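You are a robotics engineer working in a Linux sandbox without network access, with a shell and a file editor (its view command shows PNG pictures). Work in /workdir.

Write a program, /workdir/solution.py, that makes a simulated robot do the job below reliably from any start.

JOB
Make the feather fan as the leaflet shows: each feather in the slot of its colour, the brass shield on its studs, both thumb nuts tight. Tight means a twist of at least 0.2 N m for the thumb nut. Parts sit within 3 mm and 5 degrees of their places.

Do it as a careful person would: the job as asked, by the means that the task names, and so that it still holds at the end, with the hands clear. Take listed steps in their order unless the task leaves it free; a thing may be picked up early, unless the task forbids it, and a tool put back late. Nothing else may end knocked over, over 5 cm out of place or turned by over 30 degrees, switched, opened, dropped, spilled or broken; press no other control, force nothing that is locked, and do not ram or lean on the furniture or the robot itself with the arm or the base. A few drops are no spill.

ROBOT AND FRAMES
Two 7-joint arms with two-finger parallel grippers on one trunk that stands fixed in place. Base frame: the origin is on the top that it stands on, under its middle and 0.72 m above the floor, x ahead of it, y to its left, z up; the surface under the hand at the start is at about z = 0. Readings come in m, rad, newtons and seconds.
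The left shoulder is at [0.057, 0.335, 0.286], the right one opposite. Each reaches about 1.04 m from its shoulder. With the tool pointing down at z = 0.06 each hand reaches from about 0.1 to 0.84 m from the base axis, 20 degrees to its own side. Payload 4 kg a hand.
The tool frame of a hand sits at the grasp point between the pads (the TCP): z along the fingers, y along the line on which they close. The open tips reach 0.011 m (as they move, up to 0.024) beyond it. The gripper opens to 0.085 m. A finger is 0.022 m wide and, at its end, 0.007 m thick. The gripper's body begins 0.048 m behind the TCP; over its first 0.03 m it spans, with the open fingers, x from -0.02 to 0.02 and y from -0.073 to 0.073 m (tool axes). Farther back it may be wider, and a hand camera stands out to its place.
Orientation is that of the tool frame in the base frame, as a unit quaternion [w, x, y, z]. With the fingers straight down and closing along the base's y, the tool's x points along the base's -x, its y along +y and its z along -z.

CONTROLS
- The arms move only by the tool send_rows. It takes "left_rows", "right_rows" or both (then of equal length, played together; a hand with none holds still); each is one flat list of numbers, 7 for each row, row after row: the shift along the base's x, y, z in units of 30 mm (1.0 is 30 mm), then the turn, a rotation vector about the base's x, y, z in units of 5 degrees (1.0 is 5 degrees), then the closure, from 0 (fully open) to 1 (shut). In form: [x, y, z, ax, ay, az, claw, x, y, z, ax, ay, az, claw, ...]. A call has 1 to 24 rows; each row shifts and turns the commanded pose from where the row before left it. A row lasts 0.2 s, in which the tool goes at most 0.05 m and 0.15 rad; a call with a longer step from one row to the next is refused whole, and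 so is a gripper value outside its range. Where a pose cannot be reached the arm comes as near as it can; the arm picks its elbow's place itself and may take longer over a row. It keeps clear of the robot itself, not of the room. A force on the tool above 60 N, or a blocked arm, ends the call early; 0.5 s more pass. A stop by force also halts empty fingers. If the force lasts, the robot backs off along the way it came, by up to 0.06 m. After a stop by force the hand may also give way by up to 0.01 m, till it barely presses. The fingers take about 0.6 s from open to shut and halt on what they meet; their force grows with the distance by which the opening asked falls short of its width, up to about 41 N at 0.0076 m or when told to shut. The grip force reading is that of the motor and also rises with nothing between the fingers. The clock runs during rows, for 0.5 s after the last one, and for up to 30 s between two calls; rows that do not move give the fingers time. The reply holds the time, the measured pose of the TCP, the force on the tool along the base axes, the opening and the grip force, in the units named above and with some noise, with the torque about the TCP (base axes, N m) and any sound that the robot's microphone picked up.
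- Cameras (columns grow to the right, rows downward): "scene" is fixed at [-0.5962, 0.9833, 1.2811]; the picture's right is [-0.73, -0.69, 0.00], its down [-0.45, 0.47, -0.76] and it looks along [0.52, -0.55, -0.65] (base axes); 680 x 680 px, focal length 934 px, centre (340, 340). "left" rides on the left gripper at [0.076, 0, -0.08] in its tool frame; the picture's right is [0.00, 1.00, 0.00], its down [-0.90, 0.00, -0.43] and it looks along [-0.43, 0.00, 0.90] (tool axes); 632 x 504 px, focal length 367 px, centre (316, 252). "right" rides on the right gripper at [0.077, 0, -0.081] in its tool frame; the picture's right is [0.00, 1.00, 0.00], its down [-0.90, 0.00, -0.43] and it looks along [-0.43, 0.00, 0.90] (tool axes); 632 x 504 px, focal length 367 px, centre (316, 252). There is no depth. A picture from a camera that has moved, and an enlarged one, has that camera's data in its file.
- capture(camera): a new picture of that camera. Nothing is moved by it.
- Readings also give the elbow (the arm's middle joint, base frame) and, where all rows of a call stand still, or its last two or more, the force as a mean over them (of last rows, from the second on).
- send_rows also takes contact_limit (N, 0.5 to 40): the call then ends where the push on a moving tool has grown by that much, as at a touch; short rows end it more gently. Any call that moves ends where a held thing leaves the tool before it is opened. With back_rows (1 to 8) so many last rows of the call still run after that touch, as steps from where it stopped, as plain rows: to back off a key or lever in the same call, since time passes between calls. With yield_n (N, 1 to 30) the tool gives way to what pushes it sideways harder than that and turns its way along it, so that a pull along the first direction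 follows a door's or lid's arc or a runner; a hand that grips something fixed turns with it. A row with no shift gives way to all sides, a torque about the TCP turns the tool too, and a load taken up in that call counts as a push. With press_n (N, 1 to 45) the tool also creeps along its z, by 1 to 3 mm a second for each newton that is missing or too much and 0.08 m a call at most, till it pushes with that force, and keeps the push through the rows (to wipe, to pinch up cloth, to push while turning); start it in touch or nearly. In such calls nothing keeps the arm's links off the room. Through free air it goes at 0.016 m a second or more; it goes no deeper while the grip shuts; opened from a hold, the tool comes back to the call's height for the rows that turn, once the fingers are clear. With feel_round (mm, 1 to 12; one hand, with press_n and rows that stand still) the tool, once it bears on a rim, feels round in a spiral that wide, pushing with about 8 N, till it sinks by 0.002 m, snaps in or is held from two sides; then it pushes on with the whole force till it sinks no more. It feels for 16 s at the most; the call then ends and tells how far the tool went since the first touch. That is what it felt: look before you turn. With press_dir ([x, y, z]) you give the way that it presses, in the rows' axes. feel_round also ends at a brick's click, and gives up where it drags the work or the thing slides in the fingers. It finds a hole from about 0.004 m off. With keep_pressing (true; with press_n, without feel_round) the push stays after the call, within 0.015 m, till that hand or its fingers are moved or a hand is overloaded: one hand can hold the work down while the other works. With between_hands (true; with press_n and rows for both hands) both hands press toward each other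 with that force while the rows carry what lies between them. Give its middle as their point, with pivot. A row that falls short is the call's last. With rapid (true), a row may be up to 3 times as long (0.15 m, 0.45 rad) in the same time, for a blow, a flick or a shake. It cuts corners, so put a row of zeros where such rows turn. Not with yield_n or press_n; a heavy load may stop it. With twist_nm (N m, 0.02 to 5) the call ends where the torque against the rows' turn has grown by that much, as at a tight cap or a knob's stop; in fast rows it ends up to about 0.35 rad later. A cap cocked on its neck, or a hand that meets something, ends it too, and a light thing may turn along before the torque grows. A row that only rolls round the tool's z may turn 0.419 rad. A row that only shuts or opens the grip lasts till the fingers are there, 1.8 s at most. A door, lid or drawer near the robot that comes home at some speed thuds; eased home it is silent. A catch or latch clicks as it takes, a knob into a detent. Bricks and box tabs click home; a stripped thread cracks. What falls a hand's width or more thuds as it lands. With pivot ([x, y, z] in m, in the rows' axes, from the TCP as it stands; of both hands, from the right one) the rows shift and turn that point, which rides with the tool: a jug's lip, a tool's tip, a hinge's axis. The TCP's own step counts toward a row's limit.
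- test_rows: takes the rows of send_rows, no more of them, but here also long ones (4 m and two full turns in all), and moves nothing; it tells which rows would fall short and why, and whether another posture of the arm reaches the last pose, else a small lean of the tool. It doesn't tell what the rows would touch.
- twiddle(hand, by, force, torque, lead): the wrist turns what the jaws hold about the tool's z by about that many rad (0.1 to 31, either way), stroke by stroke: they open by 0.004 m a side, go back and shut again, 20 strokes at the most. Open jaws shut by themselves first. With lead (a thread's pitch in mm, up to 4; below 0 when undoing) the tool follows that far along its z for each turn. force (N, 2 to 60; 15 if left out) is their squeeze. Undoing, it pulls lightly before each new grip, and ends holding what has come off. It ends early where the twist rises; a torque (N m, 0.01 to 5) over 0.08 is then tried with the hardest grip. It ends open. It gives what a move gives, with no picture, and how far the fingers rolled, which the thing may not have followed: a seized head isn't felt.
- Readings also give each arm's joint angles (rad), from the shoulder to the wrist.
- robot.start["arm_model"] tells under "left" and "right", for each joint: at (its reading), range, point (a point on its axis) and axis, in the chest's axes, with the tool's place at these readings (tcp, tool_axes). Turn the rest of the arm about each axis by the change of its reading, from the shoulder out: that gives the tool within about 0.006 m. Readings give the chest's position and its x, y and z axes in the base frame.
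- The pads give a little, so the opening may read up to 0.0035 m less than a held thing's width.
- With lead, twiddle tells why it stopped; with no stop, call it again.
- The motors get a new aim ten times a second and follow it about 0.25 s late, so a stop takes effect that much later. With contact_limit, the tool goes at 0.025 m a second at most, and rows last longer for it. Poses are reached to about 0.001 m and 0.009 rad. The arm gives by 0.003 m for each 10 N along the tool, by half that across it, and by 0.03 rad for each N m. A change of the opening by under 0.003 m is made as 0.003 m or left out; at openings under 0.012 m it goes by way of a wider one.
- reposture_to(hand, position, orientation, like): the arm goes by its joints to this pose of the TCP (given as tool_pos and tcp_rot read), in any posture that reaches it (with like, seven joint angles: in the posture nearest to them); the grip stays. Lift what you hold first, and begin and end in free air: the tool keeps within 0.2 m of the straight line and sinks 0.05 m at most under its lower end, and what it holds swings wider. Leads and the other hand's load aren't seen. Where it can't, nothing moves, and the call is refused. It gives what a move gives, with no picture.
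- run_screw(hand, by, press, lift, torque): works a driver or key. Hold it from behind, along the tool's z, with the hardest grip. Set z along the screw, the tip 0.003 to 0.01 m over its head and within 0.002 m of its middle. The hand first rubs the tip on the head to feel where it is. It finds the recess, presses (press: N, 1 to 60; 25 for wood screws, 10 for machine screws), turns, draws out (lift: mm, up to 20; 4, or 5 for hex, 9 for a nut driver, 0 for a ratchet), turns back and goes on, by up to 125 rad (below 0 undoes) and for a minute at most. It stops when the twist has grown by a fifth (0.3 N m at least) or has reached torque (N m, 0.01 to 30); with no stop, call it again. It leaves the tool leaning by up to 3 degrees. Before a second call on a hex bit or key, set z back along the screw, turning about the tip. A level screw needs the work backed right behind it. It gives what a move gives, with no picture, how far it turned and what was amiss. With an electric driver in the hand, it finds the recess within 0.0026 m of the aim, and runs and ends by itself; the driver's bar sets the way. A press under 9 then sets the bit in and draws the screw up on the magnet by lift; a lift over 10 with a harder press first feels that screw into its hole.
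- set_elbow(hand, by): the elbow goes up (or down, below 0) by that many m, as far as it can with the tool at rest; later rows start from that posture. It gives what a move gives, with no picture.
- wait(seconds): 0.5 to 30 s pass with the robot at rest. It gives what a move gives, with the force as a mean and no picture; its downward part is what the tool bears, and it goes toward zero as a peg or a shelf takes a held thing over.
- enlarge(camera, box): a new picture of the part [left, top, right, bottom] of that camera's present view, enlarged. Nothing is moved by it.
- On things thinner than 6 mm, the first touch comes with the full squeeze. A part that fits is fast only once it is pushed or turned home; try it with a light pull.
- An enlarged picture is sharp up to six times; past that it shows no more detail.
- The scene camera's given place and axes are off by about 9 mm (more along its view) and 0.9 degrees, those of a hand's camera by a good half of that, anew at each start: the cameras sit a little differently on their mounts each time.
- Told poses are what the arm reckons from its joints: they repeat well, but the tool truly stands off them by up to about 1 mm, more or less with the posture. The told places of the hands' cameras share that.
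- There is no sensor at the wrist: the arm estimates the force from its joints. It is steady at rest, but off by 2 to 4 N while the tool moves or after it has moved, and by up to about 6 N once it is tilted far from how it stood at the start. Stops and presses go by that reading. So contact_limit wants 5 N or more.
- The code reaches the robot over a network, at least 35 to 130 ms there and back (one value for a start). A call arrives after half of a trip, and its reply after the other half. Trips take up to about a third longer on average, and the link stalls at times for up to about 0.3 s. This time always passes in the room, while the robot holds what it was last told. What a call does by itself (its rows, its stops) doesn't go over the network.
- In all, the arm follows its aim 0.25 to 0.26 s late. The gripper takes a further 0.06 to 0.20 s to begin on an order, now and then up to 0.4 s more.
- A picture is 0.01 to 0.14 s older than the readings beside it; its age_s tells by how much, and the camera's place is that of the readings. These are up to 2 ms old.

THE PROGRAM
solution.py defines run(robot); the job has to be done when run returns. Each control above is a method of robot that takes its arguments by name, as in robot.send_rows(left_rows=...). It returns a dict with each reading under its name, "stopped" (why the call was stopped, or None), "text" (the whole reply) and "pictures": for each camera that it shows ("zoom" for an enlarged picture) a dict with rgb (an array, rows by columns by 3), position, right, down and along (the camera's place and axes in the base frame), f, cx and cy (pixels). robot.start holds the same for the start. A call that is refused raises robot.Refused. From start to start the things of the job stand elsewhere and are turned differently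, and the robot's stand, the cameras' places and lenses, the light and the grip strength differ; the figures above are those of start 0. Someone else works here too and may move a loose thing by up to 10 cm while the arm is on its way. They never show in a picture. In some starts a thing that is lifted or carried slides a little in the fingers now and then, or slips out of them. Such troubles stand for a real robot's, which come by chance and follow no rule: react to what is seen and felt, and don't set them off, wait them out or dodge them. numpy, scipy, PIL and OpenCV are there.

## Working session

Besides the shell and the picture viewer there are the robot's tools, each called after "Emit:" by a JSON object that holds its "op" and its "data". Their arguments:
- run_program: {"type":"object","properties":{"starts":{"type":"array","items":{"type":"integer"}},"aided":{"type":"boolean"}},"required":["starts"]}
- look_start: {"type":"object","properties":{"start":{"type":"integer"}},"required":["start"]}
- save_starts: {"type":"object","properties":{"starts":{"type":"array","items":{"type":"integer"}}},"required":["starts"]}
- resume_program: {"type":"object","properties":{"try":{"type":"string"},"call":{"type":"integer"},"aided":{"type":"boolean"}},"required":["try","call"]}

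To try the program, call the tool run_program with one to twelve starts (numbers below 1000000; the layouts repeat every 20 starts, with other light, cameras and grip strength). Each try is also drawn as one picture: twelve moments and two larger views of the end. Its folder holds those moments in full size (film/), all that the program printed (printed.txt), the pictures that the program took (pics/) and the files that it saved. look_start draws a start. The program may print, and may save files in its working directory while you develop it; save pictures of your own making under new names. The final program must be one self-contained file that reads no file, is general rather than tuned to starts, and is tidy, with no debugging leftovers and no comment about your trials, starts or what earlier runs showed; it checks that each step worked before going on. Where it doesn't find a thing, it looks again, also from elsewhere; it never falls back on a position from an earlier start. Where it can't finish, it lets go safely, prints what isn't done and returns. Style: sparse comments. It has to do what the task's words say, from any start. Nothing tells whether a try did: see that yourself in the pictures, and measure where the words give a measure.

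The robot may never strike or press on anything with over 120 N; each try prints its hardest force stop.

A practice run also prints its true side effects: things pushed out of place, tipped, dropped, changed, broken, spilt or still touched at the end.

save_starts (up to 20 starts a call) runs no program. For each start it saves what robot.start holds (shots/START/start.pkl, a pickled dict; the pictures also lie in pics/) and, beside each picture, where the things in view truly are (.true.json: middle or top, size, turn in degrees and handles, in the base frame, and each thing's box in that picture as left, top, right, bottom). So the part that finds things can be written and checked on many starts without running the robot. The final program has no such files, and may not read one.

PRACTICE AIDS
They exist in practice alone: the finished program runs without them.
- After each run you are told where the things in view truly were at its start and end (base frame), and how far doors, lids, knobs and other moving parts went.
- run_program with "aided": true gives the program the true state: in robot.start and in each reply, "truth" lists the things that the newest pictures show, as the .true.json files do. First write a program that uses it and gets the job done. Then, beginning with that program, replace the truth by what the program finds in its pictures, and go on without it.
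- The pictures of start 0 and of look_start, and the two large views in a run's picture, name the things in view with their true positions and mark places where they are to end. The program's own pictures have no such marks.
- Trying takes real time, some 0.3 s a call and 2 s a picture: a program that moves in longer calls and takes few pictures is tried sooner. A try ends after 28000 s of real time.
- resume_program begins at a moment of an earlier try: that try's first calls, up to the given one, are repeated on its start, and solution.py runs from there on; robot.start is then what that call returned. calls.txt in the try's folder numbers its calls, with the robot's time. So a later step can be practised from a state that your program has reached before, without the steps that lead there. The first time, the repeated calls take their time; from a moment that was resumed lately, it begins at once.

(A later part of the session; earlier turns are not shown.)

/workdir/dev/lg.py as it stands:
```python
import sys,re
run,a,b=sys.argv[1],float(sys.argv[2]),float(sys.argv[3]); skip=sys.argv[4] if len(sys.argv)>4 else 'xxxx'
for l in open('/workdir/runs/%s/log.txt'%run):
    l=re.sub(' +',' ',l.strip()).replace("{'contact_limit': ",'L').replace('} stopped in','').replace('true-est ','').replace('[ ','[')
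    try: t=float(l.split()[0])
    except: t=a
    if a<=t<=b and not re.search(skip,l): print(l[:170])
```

```bash
cd /workdir/dev; ls; python lg.py 026_start79 1100 1200
```

```text
att.py
ba.py
base.py
base2.py
build.sh
c1.py
c10.py
c11.py
c12.py
c13.py
c14.py
c15.py
c16.py
c17.py
c18.py
c19.py
c2.py
c20.py
c21.py
c22.py
c23.py
c24.py
c25.py
c26.py
c27.py
c28.py
c29.py
c3.py
c30.py
c31.py
c32.py
c32b.py
c33.py
c34.py
c35.py
c36.py
c37.py
c38.py
c39.py
c4.py
c40.py
c41.py
c42.py
c43.py
c44.py
c45.py
c46.py
c47.py
c48.py
c49.py
c5.py
c50.py
c51.py
c52.py
c53.py
c54.py
c55.py
c6.py
c7.py
c8.py
c9.py
cal2.pkl
ctl.py
d0.py
dry.py
dry2.py
e19.py
e20.py
e21.py
e22.py
e24.py
fake.py
j0.py
j1.py
k1.py
kin.py
lg.py
log.py
m2.py
meas.py
modes.py
mont.py
mounts.pkl
old
post.pkl
r2.py
r3.py
r4.py
reach.py
rect.py
s1.py
s2.py
sh.py
sm.sh
st.py
start.py
t1.py
t2.py
t3.py
t4.py
t5.py
t6.py
v1.py
v2.py
w1.py
x0.py
x1.py
x2.py
x3.py
x4.py
x5.py
1102.0 search find_foot<sight_dots green [('0.86', 310, 84, 1)]
1102.0 align 160 sight_dots<follow_foot 0.54 [0.3 -0.2 -0.5 0.1 0.1 -0.3]
1102.0 ODD [('yellow feather', [0.364, 0.258, 0.014], -136.0, 93), ('feather board', [0.33, 0.0, 0.016], -90.0, 0)]
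1102.0 # fill call 417 real 1928
1102.0 # recover call 417 real 1928
1128.4 search find_in_sockets<recover yellow [('0.52', 324, 117, 56)]
1128.4 align 161 recover<fill 0.13 [-1. 3.6 0.5 0.9 1.9 1.9]
1128.4 search find_feather<recover yellow [('1.15', 333, 289, 22), ('0.94', 333, 291, 21), ('0.73', 333, 291, 16), ('0.63', 442, 185, 7)]
1128.4 align 162 recover<fill 0.44 [2.1 0.4 -0.7 0.4 -2.4 -4.5]
1128.4 align 163 recover<fill 0.31 [0.2 -1.1 -0. -0.2 1.3 -2.6]
1128.4 align 164 recover<fill 0.30 [1. -1.7 -2.8 -0.8 0.9 0.7]
1128.4 align 165 recover<fill 0.20 [-0.8 0.2 -2.3 -0.2 0.1 3.5]
1128.4 search find_feather<recover yellow [('1.15', 333, 289, 22), ('0.94', 334, 291, 20), ('0.73', 333, 291, 16), ('0.63', 442, 185, 7)]
1128.4 align 166 recover<fill 0.44 [2.1 0.4 -0.7 0.4 -2.4 -4.5]
1128.4 align 167 recover<fill 0.31 [-0.2 -1. -0.9 -1.1 2. -1.3]
1128.4 align 168 recover<fill 0.30 [1. -1.7 -2.8 -0.8 0.9 0.7]
1128.4 align 169 recover<fill 0.20 [-0.8 0.2 -2.3 -0.2 0.1 3.5]
1160.3 search find_feather<examine yellow [('1.16', 335, 293, 18), ('1.04', 335, 291, 15), ('0.64', 440, 179, 10), ('0.60', 417, 220, 9)]
1160.3 search find_in_sockets<examine yellow [('0.35', 322, 124, 67)]
1160.3 align 170 examine<recover 0.45 [334.4 291. 16.4 102.8 -43.2 95.9]
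1160.3 examined (array([334.4, 291. , 16.4, 102.8, -43.2, 95.9]), '[0.1 0.7 -0.1] yaw -136.0 tilt 93')
1160.3 adopt False
1160.3 # redraw call 435 real 2021
1160.3 # pick_up call 435 real 2021
1160.3 # push call 435 real 2022
1178.2 stop {} stopped (left hand): the force on the tool passed its limit at 105 N (the readings are fro F [0.5, 0.0, -0.9] o 0.0
1184.8 stop L6 row 6 ( F [1.9, 2.0, 1.2] o 0.0
1187.6 stop L9 row 3 ( F [0.4, 3.3, 1.1] o 0.0
1191.1 # recover call 444 real 2113
```

```bash
cd /workdir/dev; cat j1.py
```

```text
# ---- the job

WORKPLACE = np.array([[.1, -.55], [.55, .55]])
OVERVIEWS = [(np.array([.33, y, 0]), .15) for y in (-.27, .27)]
PARKING = {hand: shift(.34, .52 * SIDE[hand], .34) @ pointing(-90 * SIDE[hand], 25) for hand in HANDS}
TRIAL_OFFSETS = .001 * np.array([(0, 0), (1.8, 0), (-1.8, 0), (3.6, 0), (-3.6, 0), (0, 2), (0, -2)])


class Job:
    def __init__(self, robot):
        self.rig = Rig(robot)
        self.cameras = Cameras(self.rig)
        self.rows = [[Socket(on_arch(x, angle), colour, angle) for angle, colour in row.items()] for x, row in ROWS]
        self.slots, self.holes = sum(self.rows, []), []
        self.foot, self.surveyed = np.eye(4), False
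        self.loose, self.fitted = {SHIELD.name: [], NUT.name: []}, []
        self.hand = self.bound_for = self.started = self.last_place = None
        self.parked = {}
        for hand in HANDS:
            q, grade, _ = self.rig.postures(hand, [PARKING[hand]], self.fixed())
            elbow = self.rig.arms[hand].forward(q)[1][:, 3, 2]
            self.parked[hand] = q[np.argmax(3 * grade + 2 * elbow - .1 * np.abs(q[:, [0, 2]]).sum(1))]

    # -- room to move

    def far(self):
        return max(s.pose[0, 3] for s in self.holes + self.slots) + .15 if self.surveyed else WORKPLACE[1, 0]

    def fixed(self):
        """All but the feathers. A ramp stands for whatever lies beyond the parts, a slab for what is not yet seen."""
        far = self.far()
        ramp = [rod((far + .17 * t, -.6, .265 * t), (far + .17 * t, .6, .265 * t), .025, 36) for t in np.linspace(0, 1, 10)]
        if not self.surveyed:
            return np.vstack([MAST, slab((.2, far), WORKPLACE[:, 1], .19, .04)] + ramp)
        pairs = combinations_with_replacement([hole.pose for hole in self.holes], 2)
        parts = [(self.foot, FOOT_SHAPE)] + [((a + b) / 2, RACK_SHAPE) for a, b in pairs if norm(a - b) < .073]
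        parts += [(T, part.shape) for part in (SHIELD, NUT) for T in self.loose[part.name]]
        parts += [(self.foot @ T, part.shape) for part, T in self.fitted]
        return np.vstack([MAST] + ramp + [placed(T, shape) for T, shape in parts])

    def standing(self):
        return [s for s in self.holes + self.slots if s.holds]

    def world(self):
        return np.vstack([self.fixed()] + [placed(s.feather_pose(), FEATHERS[s.holds].shape) for s in self.standing()])

    def grade(self, hand, path, opening, world, floor=BOARD):
        """1 if the hand can follow the path with room to spare, 0 if not at all."""
        bodies = {h: self.rig.body(h, self.parked[h]) for h in HANDS}
        near = np.vstack([world] + [body[:6] for body in bodies.values()])
        room = (hand_gap(path, opening, near, floor).min() + .002) / .004
        if room <= 0:
            return 0
        return min(room, self.rig.postures(hand, path, np.vstack([world, bodies[OTHER[hand]]]))[1].max(initial=0))

    def park(self, hand):
        rig = self.rig
        if norm(rig.pose(hand) - PARKING[hand]) > .05 and not rig.take_up(hand, [self.parked[hand]], self.world()):
            rig.travel(hand, [PARKING[hand]], self.world())

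    def go(self, hand, path, opening=None, then=None):
        self.park(OTHER[hand])
        self.hand = hand
        if opening is not None:
            self.rig.open(hand, opening)
        self.rig.travel(hand, path, self.world(), then)

    # -- looking

    def look(self, hand, at, size):
        picture = self.cameras.take(hand, at, size)
        for socket in self.standing():
            picture.hide([COLLAR[socket.holds], VANE[socket.holds]], socket.feather_pose())
        return picture

    def views(self, hand, places, size):
        for target, *view in places:
            try:
                self.go(hand, [viewpoint(target, *view)])
            except Mishap:
                continue
            self.rig.open(hand, .085)
            yield self.look(hand, target, size)

    def look_over(self, centre, reach):
        """Pictures of the table round a point, from above and aslant."""
        places = [(centre + side * reach * Y, 0, -22, .36) for side in (-1, 1)]
        places += [(centre, heading, 0, .38) for heading in (0, -60, 60, -120, 120)]
        return list(islice(self.views(HANDS[int(centre[1] < 0)], places, 1), 3))

    def searches(self):
        """Pictures from ever other places, beginning where the last part was handled."""
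        first = [] if self.last_place is None else [(np.r_[np.clip(self.last_place[:2], *WORKPLACE), 0], .08)]
        for centre, reach in first + OVERVIEWS:
            pictures = self.look_over(centre, reach)
            if pictures:
                yield pictures, np.minimum(around(centre, .2 + reach), (self.far(), np.inf))

    def sight_dots(self, picture, area):
        fits = [align([picture], DOTS, T, (1.5, 1.5, 4, 1, 1, 1), T @ shift(*DOT_CENTRES.mean(0)))
                for score, T in find_foot([picture], area) if score > .4]
        return fits[0] if fits else (None, 0)

    def move_foot(self, pose):
        for slot in self.slots:
            slot.pose = pose @ inv(self.foot) @ slot.pose
        self.foot = pose

    def follow_foot(self):
        centre = self.foot[:3, 3]
        places = [(centre, *view, .36) for view in ((0, 0), (0, -22), (-45, 0), (45, 0))]
        for picture in self.views(HANDS[int(centre[1] > 0)], places, .45):
            pose, seen = self.sight_dots(picture, around(centre, .2))
            if seen > .35:
                if norm(apply(pose, DOT_CENTRES) - apply(self.foot, DOT_CENTRES), axis=1).max() > .004:
                    change = level(pose, 0) @ inv(self.foot)
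                    self.move_foot(level(pose, 0))
                    self.follow_board(change)
                return

    def follow_board(self, change):
        """Sees whether the board, with its racks and loose parts, has moved along with the foot."""
        pictures = [picture for overview in OVERVIEWS for picture in self.look_over(*overview)]
        probes = [(np.vstack([apply(hole.pose, points) for hole in self.holes]), *rest) for points, *rest in RACK_PROBES]
        change = search(pictures, probes, np.array([np.eye(4), change]), (1, 1, 0, 0, 0, .2), 1)[0][1]
        for hole in self.holes:
            hole.pose = change @ hole.pose
        self.loose = {name: [change @ T for T in poses] for name, poses in self.loose.items()}

    def survey(self):
        self.holes, self.loose = [], {SHIELD.name: [], NUT.name: []}
        pictures = [picture for centre, reach in OVERVIEWS for picture in self.look_over(centre, reach)]
        foot, seen = best_of(self.sight_dots(picture, WORKPLACE) for picture in pictures)
        if seen < .3:
            raise Mishap('the foot is not in sight')
        self.move_foot(level(foot, 0))
        for hand in HANDS:
            top, sightings = apply(self.foot, DOT_CENTRES.mean(0)), []
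            places = [(top, *view, .27) for view in ((0, -22), (0, 12), (-50, 0), (50, 0), (-90, 0), (90, 0))]
            for picture in self.views(hand, places, .22):
                pose, seen = self.sight_dots(picture, around(top, .08))
                if seen > .3:
                    sightings.append((picture, picture.project(apply(pose, DOT_CENTRES))))
                if len(sightings) == 4:
                    break
            self.move_foot(self.cameras.calibrate(hand, sightings, self.foot))
        for picture in pictures:
            picture.pose = picture.told @ self.cameras.mount[picture.hand]
        for colour, n in Counter(slot.colour for slot in self.slots).items():
            found = [T for score, T in find_standing(pictures, WORKPLACE, colour)[:n] if score > .65]
            self.holes += [Socket(T, holds=colour) for T in found]
            for picture, T in product(pictures, found):
                picture.hide([VANE[colour]], T)
        if len(self.holes) < len(self.slots) / 2:
            raise Mishap('the racks are not in sight')
        places = np.array([hole.pose[:3, 3] for hole in self.holes])
        steps = places[np.argsort(norm(places[:, None] - places, axis=2))[:, 1]] - places
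        across = np.median(steps * np.sign(steps @ self.foot[:3, 1])[:, None], 0)
        for hole in self.holes:
            hole.pose = hole.pose @ turn(Z, np.degrees(np.arctan2(-across[0], across[1])))
        for part in (SHIELD, NUT):
            self.seek(part, pictures, WORKPLACE)
        self.surveyed = True

    def refit(self, picture, look, spread):
        """Corrects where the hand's load sits between the fingers."""
        load, tool = self.rig.load[picture.hand], self.rig.pose(picture.hand)
        load.pose = inv(tool) @ align([picture], look, tool @ load.pose, spread, tool @ PADS)[0]

    def held(self, hand):
        return self.rig.pose(hand) @ self.rig.load[hand].pose

    # -- feathers

    def missing(self):
        return list((Counter(s.colour for s in self.slots) - Counter(s.holds for s in self.standing())).elements())

    def fill(self, row):
        """A fallen feather that cannot be got at waits until the others have left the racks."""
        for _ in range(5):
            if not any(self.recover(colour) for colour in set(self.missing())):
                break
        planner, open_row = Planner(self.rig, self.fixed(), self.parked), list(row)
        for colour in self.missing():
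            spare = planner.spare(self.holes, open_row, colour)
            open_row = [slot for slot in open_row if slot is not spare]
        for source, target, hand, grasp in planner.plan(self.holes, open_row, self.slots):
            self.transfer(source, target, hand, feather_grasp(*grasp))
        if not all(slot.holds for slot in row):
            raise Mishap(f'a {self.missing()[0]} feather lies out of reach')

    def transfer(self, source, target, hand, grasp):
        colour, (off, over, home, back) = source.holds, feather_path(source.pose, grasp)
        self.go(hand, [off, back, home, over], GRASP_OPENING, feather_path(target.pose, grasp))
        source.holds, self.bound_for = None, target
        if source.colour:
            pose = self.sight_seated(hand, colour, source.feather_pose())
        else:
            pose = self.sight_racked(hand, colour, source.pose)
            source.pose = level(pose, RACK)
        self.draw(hand, colour, pose, grasp)
        self.deliver(hand, colour, target, grasp)

    def sight_racked(self, hand, colour, pose):
        picture = self.look(hand, apply(pose, .015 * Z), .09)
        pose, seen = align([picture], [COLLAR[colour]], pose, (3, 3, .5, 0, 0, 0))
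        if seen < .1 or seen + share([picture], apply(pose, COLLAR_AXIS), colour) / 2 < .3:
            raise Mishap(f'the {colour} feather is not in its rack')
        return pose

    def sight_seated(self, hand, colour, pose):
        picture, look = self.look(hand, apply(pose, .015 * Z), .09), 2 * [COLLAR[colour]] + [VANE[colour]]
        pose, seen = align([picture], look, pose, (.6, .6, 4, 3, 1.5, 0), pose @ shift(z=-.005))
        if seen < .17:
            raise Mishap(f'the {colour} feather does not stand where it was put')
        return pose

    def draw(self, hand, colour, pose, grasp):
        rig, (off, _, home, back) = self.rig, feather_path(pose, grasp)
        rig.open(hand, GRASP_OPENING)
        rig.glide(hand, back, home, step=.01)
        rig.seize(hand, FEATHERS[colour], pose, grasp)
        try:
            rig.glide(hand, pose @ shift(z=.035) @ grasp, step=.008)
        except Mishap:
            rig.load[hand] = None
            rig.glide(hand, home, step=.003, contact_limit=6)
            raise
        rig.glide(hand, off, step=.012)

    def deliver(self, hand, colour, socket, grasp):
        rig = self.rig
        self.go(hand, feather_path(socket.pose, grasp))
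        for _ in range(3):
            try:
                seat = self.insert(hand, colour, socket)
            except Mishap:
                rig.move(hand, .05 * socket.pose[:3, 2])
                raise
            rest = Socket(seat, angle=socket.angle).feather_pose()
            self.release(hand, rest, feather_path(seat, grasp)[0])
            pose = self.sight_seated(hand, colour, rest)
            if (inv(seat) @ pose)[2, 3] < (.001 if socket.colour else .002):
                socket.holds = colour
                return
            self.draw(hand, colour, pose, grasp)
        raise Mishap(f'the {colour} feather does not stay down')

    def release(self, hand, rest, off):
        """Opens as far as the neighbours allow. The feather sags to its rest; a pad that it leant on would drag it up."""
        tool, world = self.rig.pose(hand), self.world()
        sag = np.clip(apply(rest - self.held(hand), .019 * Z) @ tool[:3, 1], -.002, .002)
        way_out = lambda aside: [tool @ shift(y=aside), tool @ shift(y=aside, z=-.028)]

        def room(opening, aside):
            own = opening / 2 - .006 - max(abs(aside - .4 * sag), abs(aside - 1.2 * sag))
            return min(own, hand_gap(way_out(aside), opening, world, BOARD).min() + .002)

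        opening, aside = max(product(np.linspace(RELEASE_OPENING, GRASP_OPENING, 4), np.linspace(-.002, .002, 9)),
                             key=lambda way: room(*way))
        self.rig.open(hand, opening)
        self.rig.glide(hand, *way_out(aside), off, step=.008)

    def insert(self, hand, colour, socket):
        rig, load, seat = self.rig, self.rig.load[hand], socket.pose
        height = lambda: (inv(seat) @ self.held(hand))[2, 3]
        gripped, first_miss = self.sight_tang(hand, colour, load.pose), 0
        x, y, _ = seat[:3, :3].T @ rig.pose(hand)[:3, 2]
        ahead = unit(np.array([x, y, 0]))
        for far, aside in TRIAL_OFFSETS:
            offset = far * np.sign(first_miss) * ahead + aside * np.cross(Z, ahead)
            tool = lambda u: seat @ shift(*offset + u * Z) @ inv(load.pose)
            rig.glide(hand, tool(TANG + .006), step=.012)
            self.sight_tang(hand, colour, gripped)
            if socket.colour and hand_gap(feather_path(seat, inv(load.pose))[1:], .012, self.world(), BOARD).min() < -.0035:
                raise Mishap(f'the {colour} feather has turned too far in the fingers')
            seat = self.sight_socket(hand, colour, socket)
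            rig.glide(hand, tool(TANG + .003))
            entered = rig.glide(hand, tool(TANG - .007), step=.0012, contact_limit=10)
            if entered:
                rig.glide(hand, tool(-.003), step=.003, contact_limit=9)
                if height() > .002:
                    self.rock(hand, seat)
                    rig.move(hand, -(height() + .003) * seat[:3, 2], step=.003, contact_limit=15)
                if height() < .003:
                    return seat
            # A tip that touches early lies farther along the camera's line of sight than it seemed.
            first_miss = first_miss or TANG - .001 - height()
            rig.move(hand, (TANG + .005 - height()) * seat[:3, 2])
            if entered:
                gripped = self.sight_tang(hand, colour, gripped, (-.001, -.006))
< truncated lines 294-440 >
...ther's collar into the open with the shut fingertips, if they can come down behind it."""
        rig, stem, ways = self.rig, placed(pose, STEM), []
        room = lambda part, move: ball_gap([part[:, :3] + move + .01 * Z], part[:, 3], world)[0]
        for heading, length, aside in product(range(0, 360, 15), (.02, .035, .05, .07), (-.007, 0, .007)):
            plough = shift(*apply(pose, .015 * Z)) @ turn(Z, heading) @ shift(y=aside)
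            move = length * plough[:3, 0]
            gain = min(.022, room(stem[:4], move)) - room(stem[:4], 0)
            if gain > .003 and min(room(stem, t * move) for t in (.25, .5, .75, 1)) > min(0, room(stem, 0)) - .002:
                x, y, _, radius = placed(inv(plough), stem).T
                start = plough @ shift((x - radius)[np.abs(y) < .011 + radius].min() - .009, 0, -.001)
                # A push toward the tang is the steadier one: the vane trails behind.
                merit = gain - .1 * length - .3 * abs(aside) - .004 * pose[:3, 2] @ unit(move) + .004 * rig.random.random()
                ways.append((merit, start, move + .003 * unit(move)))
        leans = [np.eye(4)] + [turn(axis, angle) for axis in (X, Y) for angle in (-22, 22)]
        for (_, start, move), lean, side, hand in product(sorted(ways, key=lambda way: -way[0]), leans, (-90, 90), HANDS):
            low = start @ lean @ pointing(side, 0) @ shift(z=-fingertip(0))
            path = [shift(z=.07) @ low, low, shift(*move / 2) @ low, shift(*move) @ low]
            if self.grade(hand, path, 0, world, floor) > .5:
                self.go(hand, path, 0)
                rig.glide(hand, shift(z=.01) @ low, step=.008, contact_limit=8)
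                rig.glide(hand, shift(z=-.008) @ low, step=.0012, contact_limit=6)
                rig.move(hand, .001 * Z)
                rig.move(hand, move, step=.004, contact_limit=9)
                rig.move(hand, .06 * Z)
                self.last_place = path[-1][:3, 3]
                return True
        return False

    # -- shield and nuts

    def seek(self, part, pictures, area):
        for pose in part.find(pictures, area):
            known = [(other, T) for other in (SHIELD, NUT) for T in self.loose[other.name]]
            known += [(other, self.foot @ T) for other, T in self.fitted if other is part]
            gaps = [ball_gap(pose[None, None, :3, 3], 0, placed(T, other.shape))[0] for other, T in known]
            if min(gaps, default=1) > .008 and sum(other is part for other, _ in known) < part.number:
                self.loose[part.name].append(pose)

    def fetch(self, part, grasps, placing):
        """Picks up a loose part with the first hand and grasp that also suit the path placing(grasp)."""
        rig, known = self.rig, self.loose[part.name]
        for pictures, area in () if known else self.searches():
            self.seek(part, pictures, area)
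            if known:
                break
        if not known:
            raise Mishap(f'a {part.name} is not to be found')
        pose, world = known[0], self.world()
        inward = .06 * (self.foot[:2, 3] - pose[:2, 3]) / max(norm(self.foot[:2, 3] - pose[:2, 3]), .2)
        descent = lambda T: [shift(*inward, .09) @ T, shift(z=.03) @ T, T, shift(*inward, .045) @ T]
        floor, opening = min(BOARD, (pose @ inv(part.rest))[2, 3] + .002), part.width + .012
        best = 0, 0, None, None
        for grasp, hand in product(grasps, HANDS):
            if best[0] < 1 and (grade := self.grade(hand, descent(pose @ grasp), opening, world, floor)):
                both = min(grade, self.grade(hand, placing(grasp), opening, world))
                best = max(best, (round(both, 1), grade, hand, grasp), key=lambda way: way[:2])
        both, grade, hand, grasp = best
        if not grade:
            known.pop(0)
            raise Mishap(f'the {part.name} lies out of reach')
        self.go(hand, descent(pose @ grasp), .06, placing(grasp))
        known.pop(0)
        for leg, spread in ((1, (3, 3, 1, .5, .5, 2)), (2, (1.5, 1.5, .7, .5, .5, 1))):
            picture = self.look(hand, pose[:3, 3], .08 + 2 * np.abs(part.shape[:, 1]).max())
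            pose, seen = align([picture], part.look, pose, spread)
            if seen < .3:
                raise Mishap(f'the {part.name} is not where it was')
            rig.open(hand, (.06, opening)[leg - 1])
            rig.glide(hand, descent(pose @ grasp)[leg], step=.005, contact_limit=10)
        rig.seize(hand, part, pose, grasp)
        rig.glide(hand, *descent(pose @ grasp)[1::2], step=.01)
        if not both:
            raise Mishap(f'the {part.name} has to be laid down and taken anew')
        return hand, grasp

    def sight_studs(self, picture, part, studs):
        picture.hide(part.look, self.held(picture.hand))
        foot, seen = align([picture], studs, self.foot, (1.2, 1.2, .3, 0, 0, .3))
        return foot if seen > .2 else self.foot

    def feel_round(self, hand):
        self.rig.send(hand, [np.zeros(6)] * 2, press_n=8, feel_round=4, press_dir=[0, 0, -1])

    def fit_shield(self):
        rig, seat = self.rig, self.foot @ SHIELD_SEAT
        placing = lambda grasp: [shift(z=z) @ seat @ grasp for z in (.06, .02, 0)]
        hand, grasp = self.fetch(SHIELD, [shield_grasp(*way) for way in BRASS_GRASPS], placing)
        aside = (inv(seat) @ self.held(hand))[1, 3]
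        for y in (.2, .1):
            via = seat @ shift(-.006, y * np.sign(aside), .027) @ grasp
            if abs(aside) > y + .03 and self.grade(hand, [via], SHIELD.width, self.world()) > .5:
                self.go(hand, [via], then=placing(grasp))
        self.go(hand, placing(grasp))
        load = rig.load[hand]
        for x, y in TRIAL_OFFSETS[[0, 0, 1, 2, 5, 6]] / 2:
            tool = lambda z: seat @ shift(x, y, z) @ inv(load.pose)
            picture = self.look(hand, self.held(hand)[:3, 3], 1)
            for spread in ((2, .7, 2, 2, 5, 5), (1, .5, 1, 1, 2, 1)):
                self.refit(picture, SHIELD_LOOK, spread)
            seat = self.sight_studs(picture, SHIELD, STUD_LOOK) @ SHIELD_SEAT
            rig.glide(hand, tool(.022), step=.01)
            self.refit(self.look(hand, self.held(hand)[:3, 3], 1), SHIELD_LOOK, (1, .5, 1, 1, 2, 1))
            rig.glide(hand, tool(.02))
            if not rig.glide(hand, tool(.011), step=.001, contact_limit=6):
                self.feel_round(hand)
            if self.held(hand)[2, 3] < STUD_TOP - .003:
                rig.move(hand, (MARBLE - .002 - self.held(hand)[2, 3]) * Z, step=.002, contact_limit=7)
            if self.held(hand)[2, 3] < MARBLE + .004:
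                break
            rig.move(hand, (MARBLE + .06 - self.held(hand)[2, 3]) * Z)
        else:
            raise Mishap('the shield does not go onto its studs')
        rig.open(hand, .034)
        rig.move(hand, .05 * Z)
        pose, seen = align([self.look(hand, seat[:3, 3], 1)], SHIELD_LOOK, seat, (1, 1, 2.5, 1.5, 1.5, .7))
        if seen < .25 or np.abs(apply(pose, SHIELD_SHAPE[:, :3]) - apply(seat, SHIELD_SHAPE[:, :3])).mean(0).max() > .0045:
            raise Mishap('the shield does not lie flat on the foot')
        self.fitted.append((SHIELD, inv(self.foot) @ seat))

    def stroke(self, axis):
        """Tool poses: standing off a stud, then the start, the middle and the end of one turning stroke."""
        poses = [level(axis, NUT_SEAT + .001) @ nut_grasp(heading, 8, .0075) for heading in (40, 0, -40)]
        return [shift(-.01, 0, .045) @ poses[0]] + poses

    def sight_nut(self, hand, axis):
        """How far the nut on this stud still stands above the shield."""
        picture = self.look(hand, level(axis, NUT_SEAT)[:3, 3], .07)
        fits = [align([picture], NUT_LOOK, level(axis, NUT_SEAT + gap), (.5, .5, 2, 0, 0, 0)) for gap in (0, .003, .006)]
        pose, seen = best_of(fits)
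        if seen < .2:
            raise Mishap('the thumb nut is not on its stud')
        return pose[2, 3] - NUT_SEAT

    def start_nut(self, n):
        rig, axis = self.rig, self.foot @ shift(*STUDS[n])
        hand, _ = self.fetch(NUT, [nut_grasp(*way) for way in BRASS_GRASPS], lambda grasp: self.stroke(axis))
        load = rig.load[hand]
        self.go(hand, self.stroke(axis))
        for x, y in TRIAL_OFFSETS[[0, 0, 1, 2, 5, 6]]:
            picture = self.look(hand, self.held(hand)[:3, 3] - .015 * Z, .1)
            self.refit(picture, NUT_LOOK, (2, .5, 2, .5, 4, 0))
            axis = self.sight_studs(picture, NUT, STUD_LOOK[n:n + 1]) @ shift(*STUDS[n])
            above = frame(self.held(hand)[:3, :3], axis[:3, 3] + (x, y, 0))
            rig.glide(hand, level(above, STUD_TOP + NUT_HEIGHT + .003) @ inv(load.pose), step=.01)
            if not rig.glide(hand, level(above, STUD_TOP + NUT_HEIGHT - .006) @ inv(load.pose), step=.001, contact_limit=6):
                self.feel_round(hand)
            if self.held(hand)[2, 3] < STUD_TOP + NUT_HEIGHT - .004:
                break
            rig.glide(hand, self.stroke(axis)[0], step=.008)
        else:
            raise Mishap('the thumb nut does not go onto its stud')
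        axis = frame(self.foot[:3, :3], self.held(hand)[:3, 3])
        rig.open(hand, .034)
        rig.glide(hand, shift(z=.015) @ rig.pose(hand), self.stroke(axis)[0], step=.01)
        gap = self.sight_nut(hand, axis)
        if gap > .0105:
            raise Mishap('the thumb nut stays on top of its stud')
        self.fitted.append((NUT, inv(self.foot) @ level(axis, NUT_SEAT + .006)))
        self.started = hand, gap

    def tighten(self):
        """Turns the nut that was put on last until it has come down and stops the twist, stroke after stroke."""
        rig, (hand, first), axis = self.rig, self.started, self.foot @ self.fitted[-1][1]
        off, *stroke = path = self.stroke(axis)
        strokes = stops = 0
        for _ in range(8):
            self.go(hand, path, .034)
            down = self.sight_nut(hand, axis) < max(.003, first - .003)
            if stops > 2 and (down or strokes > 22) or down and strokes > 39:
                return
            rig.glide(hand, shift(z=.015) @ stroke[0], stroke[0], step=.01)
            for _ in range(8):
                strokes += 1
                stopped = not rig.glide(hand, *stroke[1:], opening=0, twist_nm=.45)
                rig.glide(hand, stroke[0], opening=.034)
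                stops += stopped
                if stopped and stops > 2:
                    break
            rig.glide(hand, shift(z=.015) @ stroke[0], off, step=.01)
        raise Mishap('the thumb nut does not come down tight')

    # -- when a step goes wrong

    def let_go(self):
        """Sets down what the working hand holds, and draws the hand back."""
        rig, hand = self.rig, self.hand
        if hand is None:
            return
        load = rig.load[hand]
        if load and load.part.colour and abs(load.width - load.part.width) < .0013 and not load.shelved:
            self.shelve(hand, load)
        if rig.load[hand] and load.width > .001:
            self.set_down(hand, load)
        self.last_place = rig.pose(hand)[:3, 3]
        if not rig.asked[hand]:
            rig.open(hand, max(rig.opening(hand) + .006, RELEASE_OPENING))
        if self.last_place[2] < .2:
            back = rig.pose(hand) @ shift(z=-.03)
            rig.glide(hand, back, shift(z=.03) @ back, step=.006, contact_limit=10)
        self.hand = None

    def shelve(self, hand, load):
        load.shelved, grasp, world = True, inv(load.pose), self.world()
        for hole in sorted(self.holes, key=lambda hole: norm((hole.pose - self.held(hand))[:3, 3])):
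            if not hole.holds and self.grade(hand, feather_path(hole.pose, grasp), RELEASE_OPENING, world) > .1:
                return self.deliver(hand, load.part.colour, hole, grasp)

    def set_down(self, hand, load):
        """Lays the load on a free spot of the board, where it can be taken up well."""
        rig, part, world = self.rig, load.part, self.world()
        if abs(load.width - part.width) > .002 and load.shape is part.shape:
            load.shape = part.shape + [0, 0, 0, .012]
            if part.colour:
                # A feather that slides off its collar is caught by the quill, its vane flat between the pads.
                load.pose = inv(shift(z=.025) @ feather_grasp(90, np.degrees(np.arccos(-load.pose[2, 2]))))
            rig.move(hand, .06 * Z, contact_limit=8)
        rest = laid_down(inv(load.pose)) if part.colour else part.rest
        tool = rest @ inv(load.pose)
        tool[2, 3] += max(0, .002 - hand_gap(tool, load.width + .006, world[:0], 0)[0])
        places = np.array([shift(*self.foot[:2, 3] + (x, y), BOARD) @ turn(Z, yaw) for x, y, yaw in
                           product(np.arange(-.06, .1, .02), np.arange(-.36, .37, .02), range(0, 360, 30))])
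        lying = apply(rest, part.shape[::5, :3]) @ places[:, :3, :3].transpose(0, 2, 1) + places[:, None, :3, 3]
        room = ball_gap(lying * [1, 1, 0] + .02 * Z, 0, world) + .006 * rig.random.random(len(places))
        handy = lambda place: any(all(self.grade(h, approach(place @ T), part.width + .006, world) > .6
                                      for T in part.retakes) for h in HANDS)
        for choosy in (True, False):
            for place in places[np.argsort(-room)[:min(400, (room > .02).sum())]]:
                path = [shift(z=.08) @ place @ tool, place @ tool]
                if self.grade(hand, path, load.width + .006, world) > .6 and (not choosy or handy(place)):
                    self.go(hand, path)
                    rig.glide(hand, path[1], step=.004, contact_limit=6)
                    return
        raise Mishap(f'there is no room to set the {part.name} down')

    def persist(self, step, *arguments):
        for attempt in range(10):
            try:
                if attempt:
                    self.let_go()
                    if self.surveyed:
                        self.follow_foot()
                step(*arguments)
                return True
            except (Mishap, self.rig.robot.Refused) as mishap:
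                print(mishap)
                self.rig.setbacks += [self.rig.aim] * bool(self.rig.aim)
        return False

    def withdraw(self):
        self.let_go()
        for hand in HANDS:
            self.park(hand)


def run(robot):
    job = Job(robot)
    steps = [('finding the parts', job.survey),
             ('the long feathers', job.fill, job.rows[0]),
             ('the short feathers', job.fill, job.rows[1]),
             ('the shield', job.fit_shield),
             ('putting on the first thumb nut', job.start_nut, 0),
             ('tightening the first thumb nut', job.tighten),
             ('putting on the second thumb nut', job.start_nut, 1),
             ('tightening the second thumb nut', job.tighten)]
    while steps and job.persist(*steps[0][1:]):
        steps.pop(0)
    job.persist(job.withdraw)
    print('Not done: ' + ', '.join(step[0] for step in steps) if steps else 'The fan is finished.')
```

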